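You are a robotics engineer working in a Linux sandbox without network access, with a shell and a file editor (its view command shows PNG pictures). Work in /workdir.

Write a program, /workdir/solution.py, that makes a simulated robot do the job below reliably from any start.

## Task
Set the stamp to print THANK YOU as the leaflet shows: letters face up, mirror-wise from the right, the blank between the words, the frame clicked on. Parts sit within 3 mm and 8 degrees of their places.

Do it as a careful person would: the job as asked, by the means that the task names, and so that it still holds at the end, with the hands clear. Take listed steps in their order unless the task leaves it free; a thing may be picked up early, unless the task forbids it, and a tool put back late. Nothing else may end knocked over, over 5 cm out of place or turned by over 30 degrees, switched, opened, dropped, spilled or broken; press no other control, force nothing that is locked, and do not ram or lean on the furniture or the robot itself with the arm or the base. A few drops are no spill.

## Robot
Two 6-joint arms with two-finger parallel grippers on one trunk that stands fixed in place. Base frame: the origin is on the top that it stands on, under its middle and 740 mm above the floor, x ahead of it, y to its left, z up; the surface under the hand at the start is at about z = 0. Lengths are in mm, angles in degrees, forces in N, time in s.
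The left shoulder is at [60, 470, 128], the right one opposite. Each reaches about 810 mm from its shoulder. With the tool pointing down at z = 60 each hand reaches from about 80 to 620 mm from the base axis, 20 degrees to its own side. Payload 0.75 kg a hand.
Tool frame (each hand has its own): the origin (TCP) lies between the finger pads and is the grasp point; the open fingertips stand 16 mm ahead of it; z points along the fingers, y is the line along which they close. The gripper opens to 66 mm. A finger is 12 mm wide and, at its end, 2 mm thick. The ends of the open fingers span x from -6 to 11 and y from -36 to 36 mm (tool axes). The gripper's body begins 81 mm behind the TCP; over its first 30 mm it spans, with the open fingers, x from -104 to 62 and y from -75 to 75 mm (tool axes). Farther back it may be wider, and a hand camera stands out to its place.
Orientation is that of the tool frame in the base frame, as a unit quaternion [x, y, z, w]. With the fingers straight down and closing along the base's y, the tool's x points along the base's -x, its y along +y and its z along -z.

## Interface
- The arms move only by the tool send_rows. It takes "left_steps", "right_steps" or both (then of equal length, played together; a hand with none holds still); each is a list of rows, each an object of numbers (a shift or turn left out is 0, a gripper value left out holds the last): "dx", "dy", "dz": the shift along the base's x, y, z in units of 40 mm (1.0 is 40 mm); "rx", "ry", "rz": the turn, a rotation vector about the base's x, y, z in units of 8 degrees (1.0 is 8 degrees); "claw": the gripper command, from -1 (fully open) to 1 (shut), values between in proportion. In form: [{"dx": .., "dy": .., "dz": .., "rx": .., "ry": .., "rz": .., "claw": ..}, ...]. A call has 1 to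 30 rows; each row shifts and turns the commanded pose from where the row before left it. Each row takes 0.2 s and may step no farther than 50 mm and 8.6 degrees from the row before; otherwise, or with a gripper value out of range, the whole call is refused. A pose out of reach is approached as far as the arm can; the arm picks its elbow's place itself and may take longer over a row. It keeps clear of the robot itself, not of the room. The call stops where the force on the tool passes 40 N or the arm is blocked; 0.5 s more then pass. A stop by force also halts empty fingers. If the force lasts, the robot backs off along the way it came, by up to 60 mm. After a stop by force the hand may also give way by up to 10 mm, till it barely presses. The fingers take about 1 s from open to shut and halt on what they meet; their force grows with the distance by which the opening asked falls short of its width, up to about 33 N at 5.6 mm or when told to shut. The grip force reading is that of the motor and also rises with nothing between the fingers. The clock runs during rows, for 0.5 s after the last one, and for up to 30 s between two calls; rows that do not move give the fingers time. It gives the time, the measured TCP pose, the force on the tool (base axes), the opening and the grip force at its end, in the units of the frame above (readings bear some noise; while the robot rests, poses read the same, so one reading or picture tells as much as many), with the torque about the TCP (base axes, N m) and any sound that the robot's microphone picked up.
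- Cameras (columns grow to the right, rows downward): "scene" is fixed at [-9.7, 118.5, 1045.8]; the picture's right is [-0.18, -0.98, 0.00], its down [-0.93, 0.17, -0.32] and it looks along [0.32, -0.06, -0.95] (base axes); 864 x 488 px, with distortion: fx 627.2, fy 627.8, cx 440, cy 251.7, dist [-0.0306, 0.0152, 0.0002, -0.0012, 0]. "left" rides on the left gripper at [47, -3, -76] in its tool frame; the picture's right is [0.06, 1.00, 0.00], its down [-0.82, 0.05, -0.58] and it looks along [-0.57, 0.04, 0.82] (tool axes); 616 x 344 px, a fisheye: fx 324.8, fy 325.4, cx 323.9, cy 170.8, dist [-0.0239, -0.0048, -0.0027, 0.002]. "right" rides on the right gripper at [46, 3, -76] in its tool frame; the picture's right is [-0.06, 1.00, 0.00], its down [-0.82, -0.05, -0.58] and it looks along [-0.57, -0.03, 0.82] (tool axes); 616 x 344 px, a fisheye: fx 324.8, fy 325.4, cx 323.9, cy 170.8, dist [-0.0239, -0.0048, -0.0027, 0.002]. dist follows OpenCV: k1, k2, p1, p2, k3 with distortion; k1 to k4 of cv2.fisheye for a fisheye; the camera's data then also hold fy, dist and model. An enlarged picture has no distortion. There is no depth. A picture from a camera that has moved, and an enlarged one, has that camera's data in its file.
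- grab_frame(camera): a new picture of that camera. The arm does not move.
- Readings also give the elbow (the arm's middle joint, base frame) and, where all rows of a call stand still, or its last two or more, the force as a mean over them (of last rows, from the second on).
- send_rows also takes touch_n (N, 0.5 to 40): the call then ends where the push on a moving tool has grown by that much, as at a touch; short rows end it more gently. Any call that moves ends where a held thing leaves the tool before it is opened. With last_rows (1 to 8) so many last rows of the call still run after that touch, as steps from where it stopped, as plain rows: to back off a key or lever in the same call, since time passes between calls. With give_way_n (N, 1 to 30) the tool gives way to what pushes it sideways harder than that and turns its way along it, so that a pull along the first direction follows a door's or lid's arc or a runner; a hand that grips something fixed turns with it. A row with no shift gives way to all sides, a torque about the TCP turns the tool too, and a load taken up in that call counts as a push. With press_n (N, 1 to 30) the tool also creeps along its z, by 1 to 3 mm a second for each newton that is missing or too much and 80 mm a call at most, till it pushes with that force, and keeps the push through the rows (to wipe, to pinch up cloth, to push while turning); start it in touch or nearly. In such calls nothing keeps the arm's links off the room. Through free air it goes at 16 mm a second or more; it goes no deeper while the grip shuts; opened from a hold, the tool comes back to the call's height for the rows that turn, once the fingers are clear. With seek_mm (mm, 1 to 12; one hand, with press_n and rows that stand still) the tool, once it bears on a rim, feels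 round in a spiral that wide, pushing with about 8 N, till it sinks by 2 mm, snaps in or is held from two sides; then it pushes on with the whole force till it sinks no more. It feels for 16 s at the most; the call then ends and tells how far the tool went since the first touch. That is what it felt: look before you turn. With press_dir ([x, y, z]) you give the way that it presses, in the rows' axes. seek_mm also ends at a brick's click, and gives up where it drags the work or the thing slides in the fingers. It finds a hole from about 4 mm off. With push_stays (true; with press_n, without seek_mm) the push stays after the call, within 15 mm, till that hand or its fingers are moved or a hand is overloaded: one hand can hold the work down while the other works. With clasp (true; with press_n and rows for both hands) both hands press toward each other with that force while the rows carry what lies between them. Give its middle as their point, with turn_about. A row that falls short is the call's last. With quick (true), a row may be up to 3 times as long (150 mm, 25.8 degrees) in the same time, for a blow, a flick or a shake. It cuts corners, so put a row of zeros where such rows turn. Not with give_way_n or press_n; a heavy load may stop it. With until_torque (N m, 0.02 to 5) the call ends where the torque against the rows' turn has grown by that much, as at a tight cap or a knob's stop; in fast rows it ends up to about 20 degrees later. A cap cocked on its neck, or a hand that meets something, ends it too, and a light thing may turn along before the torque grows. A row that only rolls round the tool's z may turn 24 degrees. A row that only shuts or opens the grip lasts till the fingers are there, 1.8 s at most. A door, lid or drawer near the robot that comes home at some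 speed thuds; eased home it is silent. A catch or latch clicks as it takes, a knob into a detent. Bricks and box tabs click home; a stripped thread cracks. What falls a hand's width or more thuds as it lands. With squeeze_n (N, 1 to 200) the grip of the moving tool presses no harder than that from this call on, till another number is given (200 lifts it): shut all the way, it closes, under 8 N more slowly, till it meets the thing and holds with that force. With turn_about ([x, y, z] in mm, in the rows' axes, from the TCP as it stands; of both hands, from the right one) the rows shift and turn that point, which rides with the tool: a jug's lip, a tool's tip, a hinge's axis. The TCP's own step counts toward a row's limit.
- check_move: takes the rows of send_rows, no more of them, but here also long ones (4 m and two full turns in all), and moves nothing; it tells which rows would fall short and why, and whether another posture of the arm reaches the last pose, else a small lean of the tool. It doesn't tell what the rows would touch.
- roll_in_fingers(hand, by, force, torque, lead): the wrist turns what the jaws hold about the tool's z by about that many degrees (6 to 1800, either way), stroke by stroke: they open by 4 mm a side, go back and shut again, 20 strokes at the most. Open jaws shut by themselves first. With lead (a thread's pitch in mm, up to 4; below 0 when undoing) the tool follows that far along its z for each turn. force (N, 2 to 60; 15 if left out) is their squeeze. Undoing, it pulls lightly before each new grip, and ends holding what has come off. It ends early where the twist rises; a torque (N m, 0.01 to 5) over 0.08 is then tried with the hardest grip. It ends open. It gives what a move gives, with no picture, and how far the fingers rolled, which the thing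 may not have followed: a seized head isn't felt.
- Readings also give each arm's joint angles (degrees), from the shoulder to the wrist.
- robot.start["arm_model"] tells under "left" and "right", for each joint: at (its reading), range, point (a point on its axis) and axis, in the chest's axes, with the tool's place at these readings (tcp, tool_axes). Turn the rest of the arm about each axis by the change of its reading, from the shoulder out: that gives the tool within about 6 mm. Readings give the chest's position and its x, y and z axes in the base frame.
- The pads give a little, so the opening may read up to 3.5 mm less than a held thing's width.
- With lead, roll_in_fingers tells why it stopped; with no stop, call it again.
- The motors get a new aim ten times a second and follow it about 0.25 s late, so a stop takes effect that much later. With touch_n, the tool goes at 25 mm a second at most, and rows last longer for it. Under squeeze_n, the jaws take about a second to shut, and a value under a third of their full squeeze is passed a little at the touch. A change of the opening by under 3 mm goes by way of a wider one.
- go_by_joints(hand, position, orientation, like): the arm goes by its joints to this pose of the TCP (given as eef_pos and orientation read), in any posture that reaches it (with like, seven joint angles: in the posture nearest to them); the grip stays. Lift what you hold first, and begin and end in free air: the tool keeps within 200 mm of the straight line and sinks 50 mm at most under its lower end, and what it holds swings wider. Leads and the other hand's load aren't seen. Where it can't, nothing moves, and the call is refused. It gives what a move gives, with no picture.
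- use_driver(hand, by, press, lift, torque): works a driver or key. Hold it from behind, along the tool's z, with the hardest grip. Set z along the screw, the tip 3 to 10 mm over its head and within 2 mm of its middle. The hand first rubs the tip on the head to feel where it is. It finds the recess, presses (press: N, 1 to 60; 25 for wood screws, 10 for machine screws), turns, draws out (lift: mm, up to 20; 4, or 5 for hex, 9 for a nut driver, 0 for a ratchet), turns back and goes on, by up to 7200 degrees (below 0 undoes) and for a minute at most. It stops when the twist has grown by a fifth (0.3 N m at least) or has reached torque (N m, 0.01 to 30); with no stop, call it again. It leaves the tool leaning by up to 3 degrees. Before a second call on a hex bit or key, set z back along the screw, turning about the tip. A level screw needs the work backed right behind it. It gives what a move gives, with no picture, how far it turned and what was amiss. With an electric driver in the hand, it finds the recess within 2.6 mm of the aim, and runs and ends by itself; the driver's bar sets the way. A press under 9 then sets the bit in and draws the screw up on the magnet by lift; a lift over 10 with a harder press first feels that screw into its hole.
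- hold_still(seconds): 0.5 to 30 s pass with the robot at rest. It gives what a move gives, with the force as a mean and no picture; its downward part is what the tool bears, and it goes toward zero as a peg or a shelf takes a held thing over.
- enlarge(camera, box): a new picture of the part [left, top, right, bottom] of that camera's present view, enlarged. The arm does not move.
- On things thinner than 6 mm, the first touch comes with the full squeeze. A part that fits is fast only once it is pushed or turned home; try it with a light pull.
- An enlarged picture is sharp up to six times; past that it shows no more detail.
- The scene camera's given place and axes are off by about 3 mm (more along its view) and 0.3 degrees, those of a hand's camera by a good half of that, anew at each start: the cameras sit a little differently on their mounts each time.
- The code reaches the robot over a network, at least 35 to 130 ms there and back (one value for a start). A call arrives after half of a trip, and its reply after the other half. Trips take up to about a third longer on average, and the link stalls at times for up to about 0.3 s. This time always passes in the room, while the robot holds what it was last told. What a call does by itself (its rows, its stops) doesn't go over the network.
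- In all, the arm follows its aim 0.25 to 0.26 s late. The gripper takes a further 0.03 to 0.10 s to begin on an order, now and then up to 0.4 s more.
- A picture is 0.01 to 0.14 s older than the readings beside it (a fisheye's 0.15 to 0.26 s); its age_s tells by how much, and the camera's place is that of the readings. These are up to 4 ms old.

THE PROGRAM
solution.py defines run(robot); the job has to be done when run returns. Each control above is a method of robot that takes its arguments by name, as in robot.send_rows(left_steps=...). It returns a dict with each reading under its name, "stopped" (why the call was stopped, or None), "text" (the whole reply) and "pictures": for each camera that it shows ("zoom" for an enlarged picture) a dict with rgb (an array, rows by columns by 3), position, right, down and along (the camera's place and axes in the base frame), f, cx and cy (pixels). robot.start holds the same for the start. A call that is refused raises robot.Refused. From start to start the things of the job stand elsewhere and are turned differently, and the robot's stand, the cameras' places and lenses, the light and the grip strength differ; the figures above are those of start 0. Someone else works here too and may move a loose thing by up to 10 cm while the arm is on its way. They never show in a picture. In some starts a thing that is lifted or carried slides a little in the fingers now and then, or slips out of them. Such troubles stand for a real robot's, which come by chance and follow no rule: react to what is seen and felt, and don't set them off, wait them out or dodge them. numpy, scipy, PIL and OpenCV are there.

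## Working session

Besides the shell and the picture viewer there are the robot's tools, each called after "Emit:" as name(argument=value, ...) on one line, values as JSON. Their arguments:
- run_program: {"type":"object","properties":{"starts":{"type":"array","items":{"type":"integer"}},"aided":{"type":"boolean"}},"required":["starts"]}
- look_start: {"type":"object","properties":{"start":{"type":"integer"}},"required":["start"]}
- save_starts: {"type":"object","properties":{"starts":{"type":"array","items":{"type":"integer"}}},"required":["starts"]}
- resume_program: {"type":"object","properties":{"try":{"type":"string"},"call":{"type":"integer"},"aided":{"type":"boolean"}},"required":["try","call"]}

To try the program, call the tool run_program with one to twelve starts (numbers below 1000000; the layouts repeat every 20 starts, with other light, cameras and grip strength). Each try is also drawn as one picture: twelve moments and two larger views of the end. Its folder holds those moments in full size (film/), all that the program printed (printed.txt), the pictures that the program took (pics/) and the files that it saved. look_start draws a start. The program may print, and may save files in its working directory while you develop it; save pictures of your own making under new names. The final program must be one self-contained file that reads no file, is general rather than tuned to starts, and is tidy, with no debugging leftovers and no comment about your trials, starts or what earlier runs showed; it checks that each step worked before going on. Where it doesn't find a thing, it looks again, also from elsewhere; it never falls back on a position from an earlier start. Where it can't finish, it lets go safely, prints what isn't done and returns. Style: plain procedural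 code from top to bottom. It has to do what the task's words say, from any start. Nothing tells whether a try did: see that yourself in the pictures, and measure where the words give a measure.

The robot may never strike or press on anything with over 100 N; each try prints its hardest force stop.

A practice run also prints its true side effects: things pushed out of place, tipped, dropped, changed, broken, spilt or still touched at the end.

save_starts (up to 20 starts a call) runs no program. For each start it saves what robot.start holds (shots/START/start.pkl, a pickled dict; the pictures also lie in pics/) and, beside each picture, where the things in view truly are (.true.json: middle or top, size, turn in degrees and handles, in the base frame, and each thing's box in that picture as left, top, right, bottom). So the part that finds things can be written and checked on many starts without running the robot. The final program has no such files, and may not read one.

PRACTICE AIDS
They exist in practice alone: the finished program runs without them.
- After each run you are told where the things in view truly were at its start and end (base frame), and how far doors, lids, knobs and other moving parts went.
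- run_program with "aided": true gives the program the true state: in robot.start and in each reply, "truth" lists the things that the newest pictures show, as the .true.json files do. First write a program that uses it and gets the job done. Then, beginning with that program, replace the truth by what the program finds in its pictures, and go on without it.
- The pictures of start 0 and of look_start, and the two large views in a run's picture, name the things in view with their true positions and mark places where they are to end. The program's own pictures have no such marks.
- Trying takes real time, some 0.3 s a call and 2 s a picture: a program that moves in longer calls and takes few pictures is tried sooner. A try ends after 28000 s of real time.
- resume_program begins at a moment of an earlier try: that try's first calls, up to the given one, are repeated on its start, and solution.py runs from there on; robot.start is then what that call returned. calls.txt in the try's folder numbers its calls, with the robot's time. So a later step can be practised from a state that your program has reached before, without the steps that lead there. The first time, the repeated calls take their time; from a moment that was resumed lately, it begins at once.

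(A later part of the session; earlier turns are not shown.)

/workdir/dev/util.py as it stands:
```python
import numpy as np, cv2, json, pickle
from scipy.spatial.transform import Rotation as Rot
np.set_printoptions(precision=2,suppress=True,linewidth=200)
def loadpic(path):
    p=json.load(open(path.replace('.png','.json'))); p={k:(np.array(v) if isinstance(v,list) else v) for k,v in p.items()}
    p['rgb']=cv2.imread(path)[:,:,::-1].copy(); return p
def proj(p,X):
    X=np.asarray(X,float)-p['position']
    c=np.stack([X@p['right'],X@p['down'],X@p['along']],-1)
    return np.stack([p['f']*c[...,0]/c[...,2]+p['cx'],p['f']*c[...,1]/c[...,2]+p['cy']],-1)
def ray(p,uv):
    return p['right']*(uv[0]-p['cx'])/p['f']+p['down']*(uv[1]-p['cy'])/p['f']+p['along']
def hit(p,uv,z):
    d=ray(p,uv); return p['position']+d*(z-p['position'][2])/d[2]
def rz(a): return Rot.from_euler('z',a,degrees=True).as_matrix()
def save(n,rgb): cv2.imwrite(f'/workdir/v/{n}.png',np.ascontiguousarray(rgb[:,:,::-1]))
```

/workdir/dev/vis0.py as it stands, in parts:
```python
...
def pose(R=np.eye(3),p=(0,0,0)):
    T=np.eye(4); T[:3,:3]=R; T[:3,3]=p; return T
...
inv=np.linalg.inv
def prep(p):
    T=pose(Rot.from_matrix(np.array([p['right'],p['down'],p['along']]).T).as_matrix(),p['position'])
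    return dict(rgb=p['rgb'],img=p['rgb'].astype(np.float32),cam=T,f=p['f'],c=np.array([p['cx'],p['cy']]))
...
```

View /workdir/start0/pics/000_scene.png

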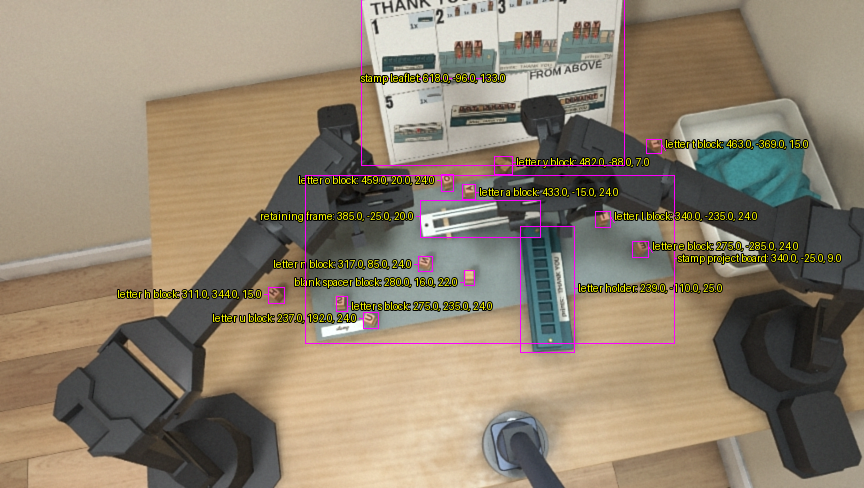

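```bash
cd /workdir; cat solution.py; ls v runs; ls runs/005_start1 runs/005_start1/pics | head -60; python -c "
import json;print(json.dumps(json.load(open('shots/2/pics/000_scene.true.json')))[:3500])"; cat dev/a8.py
```

```text
import numpy as np, pickle
from scipy.spatial.transform import Rotation as Rot
DOWN=np.diag([-1.,1,-1])
def rz(a): return Rot.from_euler('z',a,degrees=True).as_matrix()
def ry(a): return Rot.from_euler('y',a,degrees=True).as_matrix()
def rx(a): return Rot.from_euler('x',a,degrees=True).as_matrix()
J=[0,1,3,4,5,6]
def fk(m,q):
    R=np.eye(3); t=np.zeros(3); ax=[]; pt=[]
    for k,j in enumerate(J):
        a=np.array(m['axis'][j]); a=a/np.linalg.norm(a); p=np.array(m['point'][j])
        ax.append(R@a); pt.append(R@p+t)
        Q=Rot.from_rotvec(a*np.radians(q[k]-m['at'][j])).as_matrix()
        t=R@(p-Q@p)+t; R=R@Q
    P=R@np.array(m['tcp'])+t
    Jm=np.array([np.r_[np.cross(a,P-p),a] for a,p in zip(ax,pt)]).T
    return P+[0,0,128], Rot.from_matrix(R@np.array(m['tool_axes']).T).as_matrix(), Jm
def ik(m,p,R,q):
    q=np.array(q,float)
    for i in range(30):
        P,Q,Jm=fk(m,q)
        e=np.r_[p-P,Rot.from_matrix(R@Q.T).as_rotvec()]
        d=np.degrees(np.linalg.solve(Jm,e)); q+=d*min(1,20/abs(d).max())
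        if abs(d).max()<1e-4: break
    return q
class B: pass
def setup(robot):
    b=B(); b.robot=robot; b.log=[]; b.r=robot.start; b.m=robot.start['arm_model']
    b.cmd={h:[np.array(robot.start[h+'_eef_pos']),Rot.from_quat(robot.start[h+'_orientation']).as_matrix()] for h in ('left','right')}
    return b
def go(b,h,p,R,tag='',n=None,claw=None,still=0,**kw):
    cmd=b.cmd
    d=np.array(p,float)-cmd[h][0]; w=Rot.from_matrix(R@cmd[h][1].T).as_rotvec(degrees=True)
    n=n or int(max(1,np.ceil(np.linalg.norm(d)/25),np.ceil(np.linalg.norm(w)/8)))
    row=dict(zip(('dx','dy','dz','rx','ry','rz'),map(float,list(d/40/n)+list(w/8/n))))
    if claw is not None: row['claw']=claw
    r=b.robot.send_rows(**{h+'_steps':[row]*n+[{'dx':0.}]*still},**kw)
    cmd[h]=[np.array(p,float),R]; b.r=r
    b.log.append((tag,h,np.array(p,float),R,{k:v for k,v in r.items() if k!='pictures'}))
    if r['stopped']: print(tag,r['text'])
    return r
def pose(b,h): return np.array(b.r[h+'_eef_pos']),Rot.from_quat(b.r[h+'_orientation']).as_matrix()
def qnow(b,h): return ik(b.m[h],*pose(b,h),np.array(b.r[h+'_joint angles'])[J])
def pic(b,h,box=None,tag=''):
    r=b.robot.enlarge(camera=h,box=[int(x) for x in box]) if box is not None else b.robot.grab_frame(camera=h)
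    b.log.append(('pic',h,tag,list(r['pictures'].values())[0],r.get('truth')))
def fish(p,X):
    X=np.array(X,float)-p['position']; c=np.array([X@p['right'],X@p['down'],X@p['along']])
    r=np.hypot(c[0],c[1])
    if p['model']=='fisheye':
        th=np.arctan2(r,c[2]); k=th*(1+sum(d*th**(2*i+2) for i,d in enumerate(p['dist'])))/r
    else: k=1/c[2]
    return np.array([p['f']*c[0]*k+p['cx'],p['fy']*c[1]*k+p['cy']])
LO=np.array([-175,-104,2,-175,-105,-175.]); HI=np.array([175,70,178,175,126,175.])
def solve(b,h,p,R):
    s=1 if h=='left' else -1
    az=np.degrees(np.arctan2(s*(470*s-p[1]),p[0]-60))
    q=ik(b.m[h],np.array(p,float),R,[az,20,75,0,85,0]); q=(q+180)%360-180
    P,Q,_=fk(b.m[h],q)
    return q if np.linalg.norm(P-p)<.1 and (q>LO+4).all() and (q<HI-4).all() else None
def travel(b,goals,claw=None,still=0):
    paths={}; n=1
    for h,(p,R) in goals.items():
        q1=solve(b,h,p,R); q0=qnow(b,h); paths[h]=(q0,q1,b.cmd[h][0],np.array(p,float),R)
        Rs=[fk(b.m[h],q0+(q1-q0)*s)[1] for s in np.linspace(0,1,11)]
        ang=max(np.degrees(Rot.from_matrix(x@y.T).magnitude()) for x,y in zip(Rs,Rs[1:]))*10
        n=max(n,int(np.ceil(max(ang/7.5,np.linalg.norm(b.cmd[h][0]-p)/40))))
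    rows={}
    for h,(q0,q1,p0,p1,R1) in paths.items():
        R0=b.cmd[h][1]; off=Rot.from_matrix(R0@fk(b.m[h],q0)[1].T).as_rotvec(); rows[h]=[]; Rp=R0
        for i in range(1,n+1):
            R=Rot.from_rotvec(off*(1-i/n)).as_matrix()@fk(b.m[h],q0+(q1-q0)*i/n)[1]
            w=Rot.from_matrix(R@Rp.T).as_rotvec(degrees=True); Rp=R
            row=dict(zip(('dx','dy','dz','rx','ry','rz'),map(float,list((p1-p0)/40/n)+list(w/8))))
            if claw is not None: row['claw']=claw
            rows[h].append(row)
        rows[h]+=[{'dx':0.}]*still
        b.cmd[h]=[p1,Rp]
    for i in range(0,n+still,30):
        b.r=b.robot.send_rows(**{h+'_steps':r[i:i+30] for h,r in rows.items()})
        if b.r['stopped']: print(b.r['text'])
    for h in goals: b.log.append(('travel',h,*b.cmd[h],{k:v for k,v in b.r.items() if k!='pictures'}))
def run(robot):
    import time
    t0=time.time()
    b=setup(robot)
    for h in b.cmd: b.cmd[h][1]=DOWN
    truth={t['name']:t for t in robot.start['truth']}
    travel(b,{'left':([280,490,260],DOWN),'right':([280,-490,260],DOWN)})
    sc=robot.start['pictures']['scene']
    pic(b,'scene',None,'full')
    for t in b.log[-1][4]: truth[t['name']]=t
    pts=np.array([fish(sc,[x,y,15]) for x in range(50,521,20) for y in range(-410,401,20)])
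    pts=pts[(pts>=0).all(1)&(pts<[864,488]).all(1)]
    k=sc['f']/np.linalg.norm(sc['position']-[290,0,0])
    w,hh=864*k/2.4,486*k/2.4; mg=22*k
    lo,hi=pts.min(0)-mg,pts.max(0)+mg
    nx,ny=(int(np.ceil((hi[i]-lo[i]-2*mg)/(s-2*mg))) for i,s in enumerate((w,hh)))
    for x in np.linspace(lo[0],hi[0]-w,nx):
        for y in np.linspace(lo[1],hi[1]-hh,ny):
            if ((pts>[x+mg,y+mg])&(pts<[x+w-mg,y+hh-mg])).all(1).any():
                x0,y0=np.clip(x,0,864-w),np.clip(y,0,488-hh)
                pic(b,'scene',[x0,y0,x0+w,y0+hh],'tile')
    print('tiles',nx,ny,len(b.log),time.time()-t0)
    rng=np.random.default_rng(int(abs(sc['position'][0])*10))
    todo={h:sorted([t for n,t in truth.items() if 'block' in n and (t['centre'][1]>0)==(h=='left')],key=lambda t:-abs(t['centre'][1])) for h in ('left','right')}
    for h in ('left','right'):
        travel(b,{h:([280,330*(1 if h=='left' else -1),200],DOWN)})
        for t in todo[h]:
            c=np.array(t['centre']); opts=[]
            for flip in (0,180):
                yaw=t['yaw']+flip+rng.uniform(-8,8)
                pitch=rng.choice([0,0,0,-20,20]) if 200<c[0]<400 else 0
                R=rz(yaw)@ry(pitch)@DOWN
                p=c+[0,0,22]-R[:,2]*58+R[:,0]*15
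                q=solve(b,h,p,R)
                if q is None: continue
                away=-R[:2,0]@([1,0] if c[0]>330 else -c[:2]/np.linalg.norm(c[:2]))
                opts.append((abs(q[5]-qnow(b,h)[5])+(away*300 if not 200<c[0]<400 else 0),p,R))
            if not opts: continue
            _,p,R=min(opts,key=lambda o:o[0])
            if np.hypot(p[0],p[1])<135: continue
            travel(b,{h:(p,R)},still=1)
            pic(b,h,[230,0,410,180],t['name'])
        travel(b,{h:([280,330*(1 if h=='left' else -1),200],DOWN)})
    print('end',time.time()-t0)
    pickle.dump((truth,b.m,b.log),open('log.pkl','wb'))
runs:
002_start3
003_start4
004_start4
005_start1
005_start11
005_start14
005_start18
005_start3
005_start7

v:
a.png
b.png
m0.png
m1.png
m2.png
m3.png
m4.png
runs/005_start1:
calls.txt
film
film.png
log.pkl
pics
printed.txt
solution.py

runs/005_start1/pics:
000_left.json
000_left.png
000_right.json
000_right.png
000_scene.json
000_scene.png
002_scene.json
002_scene.png
003_zoom.json
003_zoom.png
004_zoom.json
004_zoom.png
005_zoom.json
005_zoom.png
006_zoom.json
006_zoom.png
007_zoom.json
007_zoom.png
008_zoom.json
008_zoom.png
009_zoom.json
009_zoom.png
010_zoom.json
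010_zoom.png
011_zoom.json
011_zoom.png
012_zoom.json
012_zoom.png
013_zoom.json
013_zoom.png
014_zoom.json
014_zoom.png
018_zoom.json
018_zoom.png
020_zoom.json
020_zoom.png
022_zoom.json
022_zoom.png
025_zoom.json
025_zoom.png
027_zoom.json
027_zoom.png
032_zoom.json
032_zoom.png
034_zoom.json
034_zoom.png
037_zoom.json
037_zoom.png
039_zoom.json
039_zoom.png
{"time_s": 0.0, "things": [{"name": "letter holder", "centre": [233.0, -55.0, 25.0], "size": [216.0, 68.0, 32.0], "yaw": 18.0, "tilt": 0, "foot_top_z": [9.0, 41.0], "box": [404, 258, 512, 308]}, {"name": "letter t block", "centre": [243.0, -249.0, 24.0], "size": [14.0, 21.0, 29.0], "yaw": -97.0, "tilt": 0, "foot_top_z": [9.0, 38.0], "box": [507, 231, 518, 247]}, {"name": "letter h block", "centre": [340.0, 226.0, 24.0], "size": [14.0, 21.0, 29.0], "yaw": 66.0, "tilt": 0, "foot_top_z": [9.0, 38.0], "box": [310, 311, 320, 328]}, {"name": "letter a block", "centre": [238.0, -160.0, 24.0], "size": [14.0, 21.0, 29.0], "yaw": 171.0, "tilt": 0, "foot_top_z": [9.0, 38.0], "box": [483, 248, 495, 264]}, {"name": "letter n block", "centre": [173.0, 78.0, 7.0], "size": [14.0, 21.0, 29.0], "yaw": -35.0, "tilt": 90, "foot_top_z": [0.0, 14.0], "box": [422, 322, 439, 338]}, {"name": "letter k block", "centre": [314.0, -379.0, 15.0], "size": [14.0, 21.0, 29.0], "yaw": -148.0, "tilt": 0, "foot_top_z": [0.0, 29.0], "box": [522, 202, 528, 215]}, {"name": "blank spacer block", "centre": [236.0, 323.0, 13.0], "size": [14.0, 21.0, 26.0], "yaw": -130.0, "tilt": 0, "foot_top_z": [0.0, 26.0], "box": [300, 370, 311, 388]}, {"name": "letter y block", "centre": [296.0, -162.0, 24.0], "size": [14.0, 21.0, 29.0], "yaw": 30.0, "tilt": 0, "foot_top_z": [9.0, 38.0], "box": [465, 237, 474, 253]}, {"name": "letter o block", "centre": [431.0, -198.0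, 24.0], "size": [14.0, 21.0, 29.0], "yaw": -109.0, "tilt": 0, "foot_top_z": [9.0, 38.0], "box": [434, 209, 443, 223]}, {"name": "letter u block", "centre": [360.0, 131.0, 24.0], "size": [14.0, 21.0, 29.0], "yaw": -6.0, "tilt": 0, "foot_top_z": [9.0, 38.0], "box": [341, 284, 354, 301]}, {"name": "retaining frame", "centre": [385.0, -25.0, 20.0], "size": [208.0, 40.0, 6.0], "yaw": -90.0, "tilt": 0, "foot_top_z": [17.0, 23.0], "box": [353, 231, 437, 281]}, {"name": "letter s block", "centre": [275.0, 235.0, 24.0], "size": [14.0, 21.0, 29.0], "yaw": -99.0, "tilt": 0, "foot_top_z": [9.0, 38.0], "box": [326, 329, 339, 348]}, {"name": "stamp project board", "centre": [340.0, -25.0, 9.0], "size": [620.0, 240.0, 17.0], "yaw": -90.0, "tilt": 0, "foot_top_z": [0.0, 17.0], "box": [275, 195, 544, 376]}, {"name": "letter l block", "centre": [340.0, -235.0, 24.0], "size": [14.0, 21.0, 29.0], "yaw": 94.0, "tilt": 0, "foot_top_z": [9.0, 38.0], "box": [472, 217, 482, 231]}, {"name": "letter e block", "centre": [275.0, -285.0, 24.0], "size": [14.0, 21.0, 29.0], "yaw": -84.0, "tilt": 0, "foot_top_z": [9.0, 38.0], "box": [507, 220, 518, 232]}, {"name": "stamp leaflet", "centre": [609.0, -88.0, 133.0], "size": [420.0, 193.0, 265.0], "yaw": -88.0, "tilt": 0, "foot_top_z": [0.0, 265.0], "box": [250, 80, 443, 267]}]}
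import sys; sys.path.insert(0,'dev'); from util import *; from vis0 import *
import exp_base as X
from scipy.optimize import least_squares
data=pickle.load(open('dev/looks2.pkl','rb'))
for s in (1,3,7,11,14,18):
  for h in ('left','right'):
    D=[d for d in data if d['s']==s and d['h']==h]; obs=[]
    for d in D:
        r=d['r']; tool=pose(Rot.from_quat(r[h+'_orientation']).as_matrix(),r[h+'_eef_pos']); true=d['T0']@inv(d['T'])@tool
        q=X.ik(d['arm'],tool[:3,3],tool[:3,:3],np.array(r[h+'_joint angles'])[X.J])
        obs.append((q,inv(tool)@d['T'],d['T0']))
        if s in (1,14): print('   ',d['name'],q.round(0),'dp',true[:3,3]-tool[:3,3],'dR',Rot.from_matrix(true[:3,:3]@tool[:3,:3].T).as_rotvec(degrees=True))
    def res(x):
        out=[]
        for q,rel,T0 in obs:
            p,R,_=X.fk(D[0]['arm'],q+x[:6]); T=pose(R,p+x[6:9])@rel
            out+=list(apply(T,[0,0,20])-apply(T0,[0,0,20]))+list(Rot.from_matrix(T[:3,:3]@T0[:3,:3].T).as_rotvec(degrees=True))
        return np.r_[out,x[:6]*.05,x[6:]*w]
    for w in (10,.03):
        x=least_squares(res,np.zeros(9)).x; print(s,h,len(D),x,'rms',np.sqrt((res(x)[:-9].reshape(-1,6)**2).mean(0)))
```

```bash
cd /workdir; ls runs/004_start4/pics runs/003_start4/pics | tr '\n' ' '; python - <<'E'
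import sys; sys.path.insert(0,'dev')
from util import *
import glob
fs=sorted(glob.glob('runs/004_start4/pics/*zoom.png'))
ims=[cv2.resize(cv2.imread(f),(400,400)) for f in fs[:6]]
while len(ims)%3: ims.append(ims[0]*0)
cv2.imwrite('v/a.png',np.vstack([np.hstack(ims[i:i+3]) for i in range(0,len(ims),3)]))
st=pickle.load(open('shots/0/start.pkl','rb'))
print(st['arm_model']['left'])
E
```

```text
runs/003_start4/pics: 000_left.json 000_left.png 000_right.json 000_right.png 000_scene.json 000_scene.png 001_zoom.json 001_zoom.png 002_zoom.json 002_zoom.png 003_zoom.json 003_zoom.png 004_zoom.json 004_zoom.png 006_right.json 006_right.png 007_zoom.json 007_zoom.png 010_right.json 010_right.png 011_zoom.json 011_zoom.png 013_right.json 013_right.png 014_zoom.json 014_zoom.png 017_zoom.json 017_zoom.png 019_zoom.json 019_zoom.png 022_zoom.json 022_zoom.png 024_zoom.json 024_zoom.png 026_zoom.json 026_zoom.png 028_zoom.json 028_zoom.png 030_zoom.json 030_zoom.png 032_zoom.json 032_zoom.png 034_zoom.json 034_zoom.png 037_zoom.json 037_zoom.png 039_zoom.json 039_zoom.png 041_zoom.json 041_zoom.png 043_zoom.json 043_zoom.png 045_zoom.json 045_zoom.png 047_zoom.json 047_zoom.png 049_zoom.json 049_zoom.png 052_zoom.json 052_zoom.png 054_zoom.json 054_zoom.png 056_zoom.json 056_zoom.png 058_zoom.json 058_zoom.png 060_zoom.json 060_zoom.png 062_zoom.json 062_zoom.png 064_zoom.json 064_zoom.png 067_zoom.json 067_zoom.png 069_zoom.json 069_zoom.png 071_zoom.json 071_zoom.png 073_zoom.json 073_zoom.png 075_zoom.json 075_zoom.png 077_zoom.json 077_zoom.png 079_zoom.json 079_zoom.png 082_zoom.json 082_zoom.png 084_zoom.json 084_zoom.png 086_zoom.json 086_zoom.png 088_zoom.json 088_zoom.png 090_zoom.json 090_zoom.png 092_zoom.json 092_zoom.png 094_zoom.json 094_zoom.png 097_zoom.json 097_zoom.png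 099_zoom.json 099_zoom.png 101_zoom.json 101_zoom.png 103_zoom.json 103_zoom.png 105_zoom.json 105_zoom.png 107_zoom.json 107_zoom.png 109_zoom.json 109_zoom.png 112_zoom.json 112_zoom.png 114_zoom.json 114_zoom.png 116_zoom.json 116_zoom.png 118_zoom.json 118_zoom.png 120_zoom.json 120_zoom.png 122_zoom.json 122_zoom.png 124_zoom.json 124_zoom.png 127_zoom.json 127_zoom.png 129_zoom.json 129_zoom.png 131_zoom.json 131_zoom.png 133_zoom.json 133_zoom.png 135_zoom.json 135_zoom.png 137_zoom.json 137_zoom.png 139_zoom.json 139_zoom.png 142_zoom.json 142_zoom.png 144_zoom.json 144_zoom.png 146_zoom.json 146_zoom.png 148_zoom.json 148_zoom.png 150_zoom.json 150_zoom.png 152_zoom.json 152_zoom.png 154_zoom.json 154_zoom.png 157_zoom.json 157_zoom.png 159_zoom.json 159_zoom.png 161_zoom.json 161_zoom.png 163_zoom.json 163_zoom.png 165_zoom.json 165_zoom.png 167_zoom.json 167_zoom.png 169_zoom.json 169_zoom.png 172_zoom.json 172_zoom.png 175_right.json 175_right.png 176_zoom.json 176_zoom.png  runs/004_start4/pics: 000_left.json 000_left.png 000_right.json 000_right.png 000_scene.json 000_scene.png 007_zoom.json 007_zoom.png 012_zoom.json 012_zoom.png 018_zoom.json 018_zoom.png 024_zoom.json 024_zoom.png 029_zoom.json 029_zoom.png 036_zoom.json 036_zoom.png 042_zoom.json 042_zoom.png 048_zoom.json 048_zoom.png 053_zoom.json 053_zoom.png 059_zoom.json 059_zoom.png 066_zoom.json 066_zoom.png 072_zoom.json 072_zoom.png 077_zoom.json 077_zoom.png 083_zoom.json 083_zoom.png 089_zoom.json 089_zoom.png 116_right.json 116_right.png 117_zoom.json 117_zoom.png 119_zoom.json 119_zoom.png 128_zoom.json 128_zoom.png 133_zoom.json 133_zoom.png 139_zoom.json 139_zoom.png 145_zoom.json 145_zoom.png 150_zoom.json 150_zoom.png 153_zoom.json 153_zoom.png 155_zoom.json 155_zoom.png 157_zoom.json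 157_zoom.png {'at': [50.1, 6.99, 0.0, 75.15, 0.04, 99.1, 49.77], 'range': [[-175.0, 175.0], [-104.0, 70.0], [0.0, 0.0], [2.0, 178.0], [-175.0, 175.0], [-105.0, 126.0], [-175.0, 175.0]], 'point': [[60.0, 470.0, -48.0], [60.0, 470.0, 0.0], [60.0, 470.0, 0.0], [121.3, 396.7, 290.6], [248.4, 244.7, 317.9], [311.9, 168.7, 331.6], [310.4, 170.4, 226.9]], 'axis': [[0.0, 0.0, -1.0], [0.7672, 0.6414, 0.0], [0.0, 0.0, 0.0], [0.7672, 0.6414, 0.0], [-0.6354, 0.76, -0.1367], [0.7672, 0.6414, -0.0008], [0.0145, -0.0162, 0.9998]], 'slides': [False, False, False, False, False, False, False], 'tcp': [309.1, 171.9, 131.9], 'tool_axes': [[-0.9999, 0.0049, 0.0138], [0.0051, 0.9999, 0.0161], [-0.0137, 0.0162, -0.9998]]}
```

View /workdir/v/a.png

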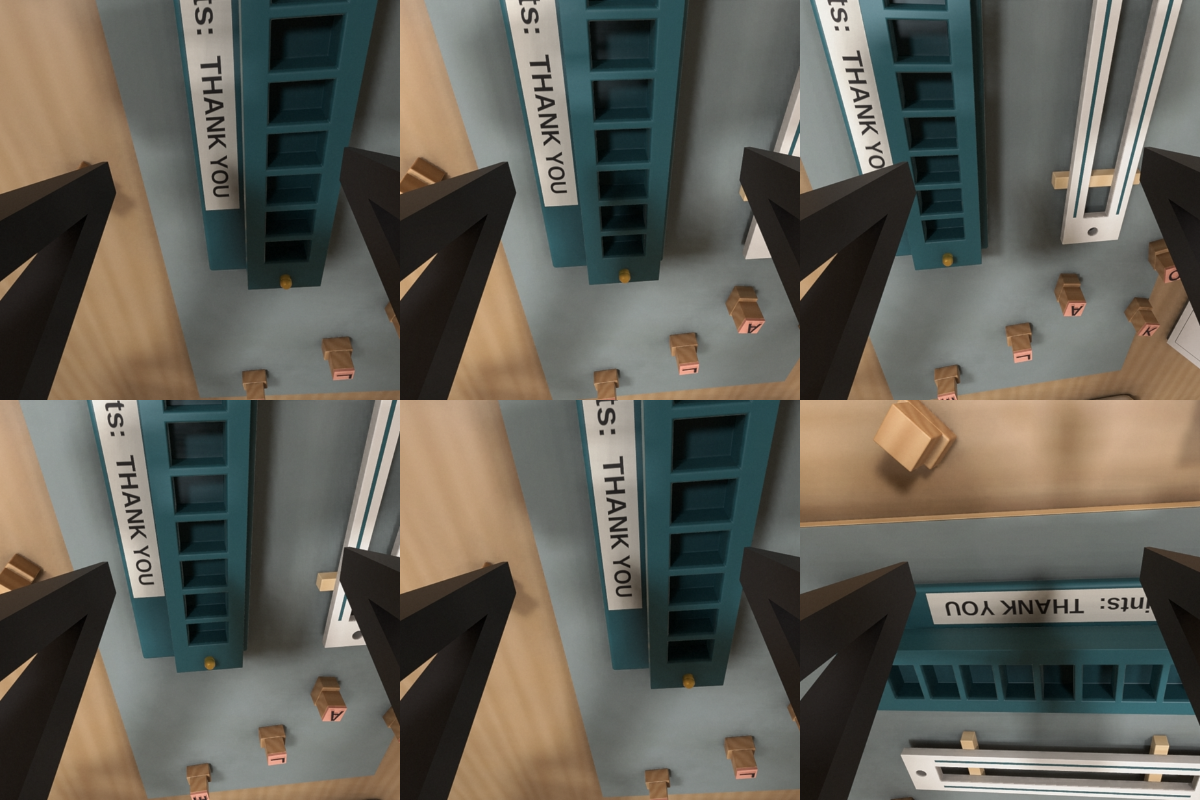

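View /workdir/start0/pics/000_left.png

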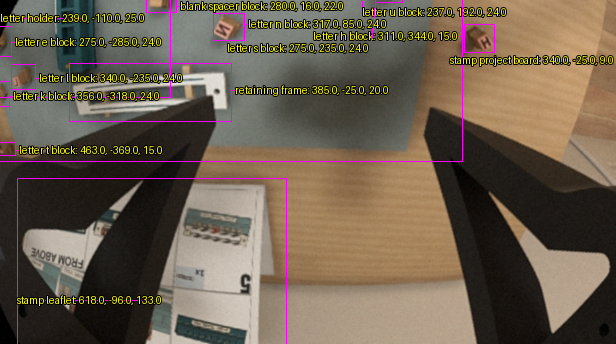

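```bash
cd /workdir; python - <<'E'
import sys; sys.path.insert(0,'dev')
from util import *
import glob
names=set()
for s in range(20):
    D={}
    for f in glob.glob(f'shots/{s}/pics/*.true.json'):
        for t in json.load(open(f))['things']: D[t['name']]=t
    names|=set(D)
    g=lambda n:(D[n]['centre'],D[n]['yaw'],D[n]['tilt']) if n in D else None
    print(s,'board',g('stamp project board'),'fr',g('retaining frame'),'ho',g('letter holder'),[ (n,D[n]['centre'],D[n]['size']) for n in D if 'bask' in n or 'shirt' in n.lower()], sorted({D[n]['tilt'] for n in D if 'block' in n}))
print(names)
E
```

```text
0 board ([340.0, -25.0, 9.0], -90.0, 0) fr ([385.0, -25.0, 20.0], -90.0, 0) ho ([239.0, -110.0, 25.0], -7.0, 0) [] [0, 90]
1 board ([340.0, -25.0, 9.0], -90.0, 0) fr ([385.0, -25.0, 20.0], -90.0, 0) ho ([192.0, 35.0, 23.0], 21.0, 4) [] [0]
2 board ([340.0, -25.0, 9.0], -90.0, 0) fr ([385.0, -25.0, 20.0], -90.0, 0) ho ([233.0, -55.0, 25.0], 18.0, 0) [] [0, 90]
3 board ([344.0, -37.0, 9.0], -90.0, 0) fr ([389.0, -36.0, 20.0], -90.0, 0) ho ([243.0, 44.0, 25.0], 170.0, 0) [] [0, 90, 100]
4 board ([340.0, -25.0, 9.0], -90.0, 0) fr ([385.0, -25.0, 20.0], -90.0, 0) ho ([282.0, -25.0, 25.0], -90.0, 0) [] [0, 100]
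5 board ([340.0, -25.0, 9.0], -90.0, 0) fr ([385.0, -25.0, 20.0], -90.0, 0) ho ([221.0, -100.0, 25.0], -11.0, 0) [] [0]
6 board ([340.0, -25.0, 9.0], -90.0, 0) fr ([385.0, -25.0, 20.0], -90.0, 0) ho ([282.0, -25.0, 25.0], -90.0, 0) [] [0]
7 board ([340.0, -25.0, 9.0], -90.0, 0) fr ([385.0, -25.0, 20.0], -90.0, 0) ho ([194.0, -63.0, 23.0], -172.0, 4) [] [0, 100, 102]
8 board ([340.0, -25.0, 9.0], -90.0, 0) fr ([385.0, -25.0, 20.0], -90.0, 0) ho ([203.0, -56.0, 24.0], -148.0, 4) [] [0]
9 board ([340.0, -25.0, 9.0], -90.0, 0) fr ([385.0, -25.0, 20.0], -90.0, 0) ho ([282.0, -25.0, 25.0], -90.0, 0) [] [0]
10 board ([340.0, -25.0, 9.0], -90.0, 0) fr ([385.0, -25.0, 20.0], -90.0, 0) ho ([282.0, -25.0, 25.0], -90.0, 0) [] [0, 90]
11 board ([341.0, -10.0, 9.0], -90.0, 0) fr ([386.0, -11.0, 20.0], -90.0, 0) ho ([283.0, -10.0, 25.0], -90.0, 0) [] [0, 90]
12 board ([340.0, -25.0, 9.0], -90.0, 0) fr ([385.0, -25.0, 20.0], -90.0, 0) ho ([177.0, 2.0, 22.0], 132.0, 4) [] [0]
13 board ([340.0, -25.0, 9.0], -90.0, 0) fr ([385.0, -25.0, 20.0], -90.0, 0) ho ([239.0, -98.0, 25.0], -178.0, 0) [] [0, 90]
14 board ([340.0, -25.0, 9.0], -90.0, 0) fr ([385.0, -25.0, 20.0], -90.0, 0) ho ([282.0, -25.0, 25.0], -90.0, 0) [] [0, 90]
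15 board ([341.0, -16.0, 9.0], -91.0, 0) fr ([386.0, -17.0, 20.0], -91.0, 0) ho ([213.0, 35.0, 24.0], 0.0, 5) [] [0, 100]
16 board ([340.0, -25.0, 9.0], -90.0, 0) fr ([385.0, -25.0, 20.0], -90.0, 0) ho ([216.0, -32.0, 25.0], -6.0, 5) [] [0]
17 board ([340.0, -35.0, 9.0], -90.0, 0) fr ([385.0, -34.0, 20.0], -90.0, 0) ho ([269.0, -118.0, 25.0], -96.0, 0) [] [0]
18 board ([340.0, -25.0, 9.0], -90.0, 0) fr ([385.0, -25.0, 20.0], -90.0, 0) ho ([217.0, -21.0, 25.0], -123.0, 0) [] [0, 90]
19 board ([340.0, -25.0, 9.0], -90.0, 0) fr ([385.0, -25.0, 20.0], -90.0, 0) ho ([282.0, -25.0, 25.0], -90.0, 0) [] [0, 90]
{'letter n block', 'letter l block', 'stamp project board', 'letter e block', 'letter t block', 'blank spacer block', 'letter o block', 'letter h block', 'stamp leaflet', 'letter a block', 'retaining frame', 'letter holder', 'letter s block', 'letter u block', 'letter k block', 'letter y block'}
```

```bash
cd /workdir; python - <<'E'
import sys; sys.path.insert(0,'dev')
from util import *
import glob
for r in ('003_start4','004_start4'):
    for f in sorted(glob.glob(f'runs/{r}/pics/*zoom.json')):
        p=json.load(open(f)); 
        if r[2]=='4' or int(f.split('/')[-1][:3])<20: print(f.split('/')[-1],round(p['f']),round(p['cx']),round(p['cy']),np.round(p['position']),end=' | ')
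ims=[cv2.resize(cv2.imread(f'runs/004_start4/pics/{n}_zoom.png'),(400,400)) for n in (117,119,150,153,155,157)]
cv2.imwrite('v/a.png',np.vstack([np.hstack(ims[i:i+3]) for i in range(0,len(ims),3)]))
E
```

```text
001_zoom.json 4291 513 419 [  23.   39. 1037.] | 002_zoom.json 4285 26 419 [  23.   39. 1037.] | 003_zoom.json 5143 578 892 [  23.   39. 1037.] | 004_zoom.json 5134 -6 891 [  23.   39. 1037.] | 007_zoom.json 549 346 310 [198. -26. 238.] | 011_zoom.json 860 361 533 [293.  16. 163.] | 014_zoom.json 860 361 533 [294.  19. 144.] | 017_zoom.json 860 361 533 [294.  18. 144.] | 019_zoom.json 860 361 533 [294.  18. 144.] | 007_zoom.json 542 347 359 [274.  20. 156.] | 012_zoom.json 542 347 359 [288.  18. 166.] | 018_zoom.json 542 347 359 [310.  15. 195.] | 024_zoom.json 542 347 359 [294.  17. 185.] | 029_zoom.json 542 347 359 [273.  20. 157.] | 036_zoom.json 542 347 359 [183. -24. 159.] | 042_zoom.json 542 347 359 [200. -27. 165.] | 048_zoom.json 542 347 359 [224. -32. 186.] | 053_zoom.json 542 347 359 [206. -28. 180.] | 059_zoom.json 542 347 359 [184. -25. 160.] | 066_zoom.json 542 347 359 [264. -74. 168.] | 072_zoom.json 542 347 359 [286. -76. 173.] | 077_zoom.json 542 347 359 [311. -81. 198.] | 083_zoom.json 542 347 359 [289. -79. 188.] | 089_zoom.json 542 347 359 [264. -76. 167.] | 117_zoom.json 1273 370 658 [ 292. -239.  146.] | 119_zoom.json 863 321 531 [ 313. -288.  135.] | 128_zoom.json 542 347 359 [271. -72. 156.] | 133_zoom.json 542 347 359 [289. -70. 165.] | 139_zoom.json 542 347 359 [314. -65. 195.] | 145_zoom.json 542 347 359 [296. -68. 185.] | 150_zoom.json 542 347 359 [273. -70. 156.] | 153_zoom.json 1422 680 461 [  23.   39. 1037.] | 155_zoom.json 1422 680 461 [  23.   39. 1037.] | 157_zoom.json 1422 680 461 [  23.   39. 1037.] | 
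```

View /workdir/v/a.png

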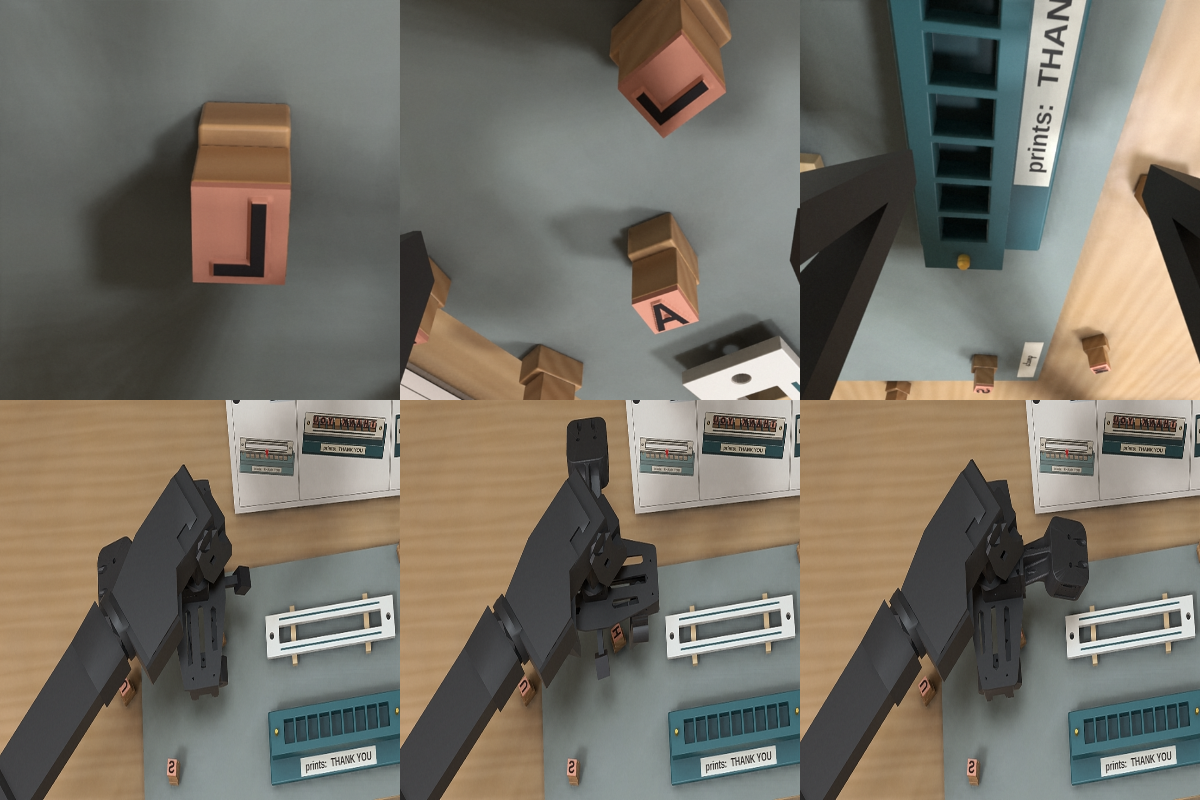

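```bash
cd /workdir; python - <<'E'
import sys; sys.path.insert(0,'dev')
from util import *
p=loadpic('runs/004_start4/pics/036_zoom.png')
im=(np.clip((p['rgb']/255.)**.45,0,1)*255).astype(np.uint8)
for x in range(0,616,50): cv2.line(im,(x,0),(x,8),(255,0,0)); cv2.line(im,(0,x),(8,x),(255,0,0))
save('a',cv2.resize(im,None,fx=1.5,fy=1.5))
print({k:v for k,v in p.items() if k!='rgb'})
E
```

```text
{'position': array([182.6, -24.2, 159.3]), 'right': array([ 0.13,  0.99, -0.08]), 'down': array([ 0.86, -0.07,  0.51]), 'along': array([ 0.5 , -0.14, -0.85]), 'f': 541.8, 'cx': 347.2, 'cy': 358.8, 'age_s': 0.173}
```

View /workdir/v/a.png

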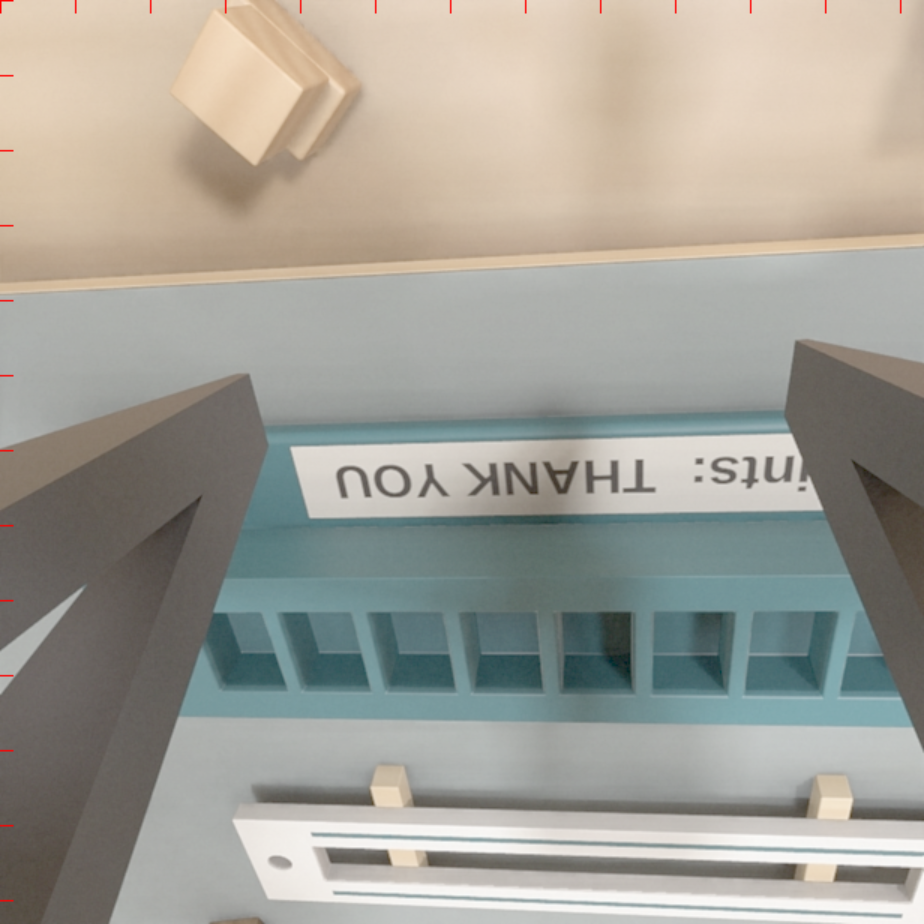

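```bash
cd /workdir; python - <<'E'
import sys; sys.path.insert(0,'dev')
from util import *
from vis0 import *
p=loadpic('runs/004_start4/pics/036_zoom.png')
L=pickle.load(open('runs/004_start4/log.pkl','rb'))
if isinstance(L,tuple): L=L[-1]
last=None
for e in L:
    if e[0]=='pic':
        if np.allclose(e[3]['position'],p['position'],atol=.1): h=e[1]; break
    else: last=e[4]
print(h,last[h+'_eef_pos'],last[h+'_gripper_width'])
tool=pose(Rot.from_quat(last[h+'_orientation']).as_matrix(),last[h+'_eef_pos'])
pic=prep(p); M=inv(tool)@pic['cam']; print(M)
def bp(u,v,y):
    d=M[:3,:3]@np.r_[(np.array([u,v])/1.5-pic['c'])/pic['f'],1]; return M[:3,3]+d*(y-M[1,3])/d[1]
for n,u,v,y in [('tip near L',248,375,-33),('tip far L',268,440,-33),('near L',0,511,-33),('far L',108,923,-33),('tip near R',805,341,33),('tip far R',785,415,33),('near R',923,397,33),('far R',923,753,33)]: print(n,bp(u,v,y))
for y in (-36,-38,-40,-45,-50): print(y,bp(0,447,y))
E
```

```text
right [222.4, -35.8, 81.3] 65.9
[[ -0.06  -0.82  -0.57  46.49]
 [  1.    -0.05  -0.03   2.55]
 [  0.    -0.58   0.82 -75.07]
 [  0.     0.     0.     1.  ]]
tip near L [  7.97 -33.    17.09]
tip far L [ -1.37 -33.    17.89]
near L [ 19.62 -33.   -30.84]
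far L [-12.09 -33.   -40.73]
tip near R [ 9.44 33.   14.37]
tip far R [-1.65 33.   17.72]
near R [ 16.43  33.   -15.29]
far R [ -9.4   33.   -29.62]
-36 [ 20.89 -36.   -24.22]
-38 [ 19.56 -38.   -21.59]
-40 [ 18.23 -40.   -18.95]
-45 [ 14.91 -45.   -12.36]
-50 [ 11.59 -50.    -5.76]
```

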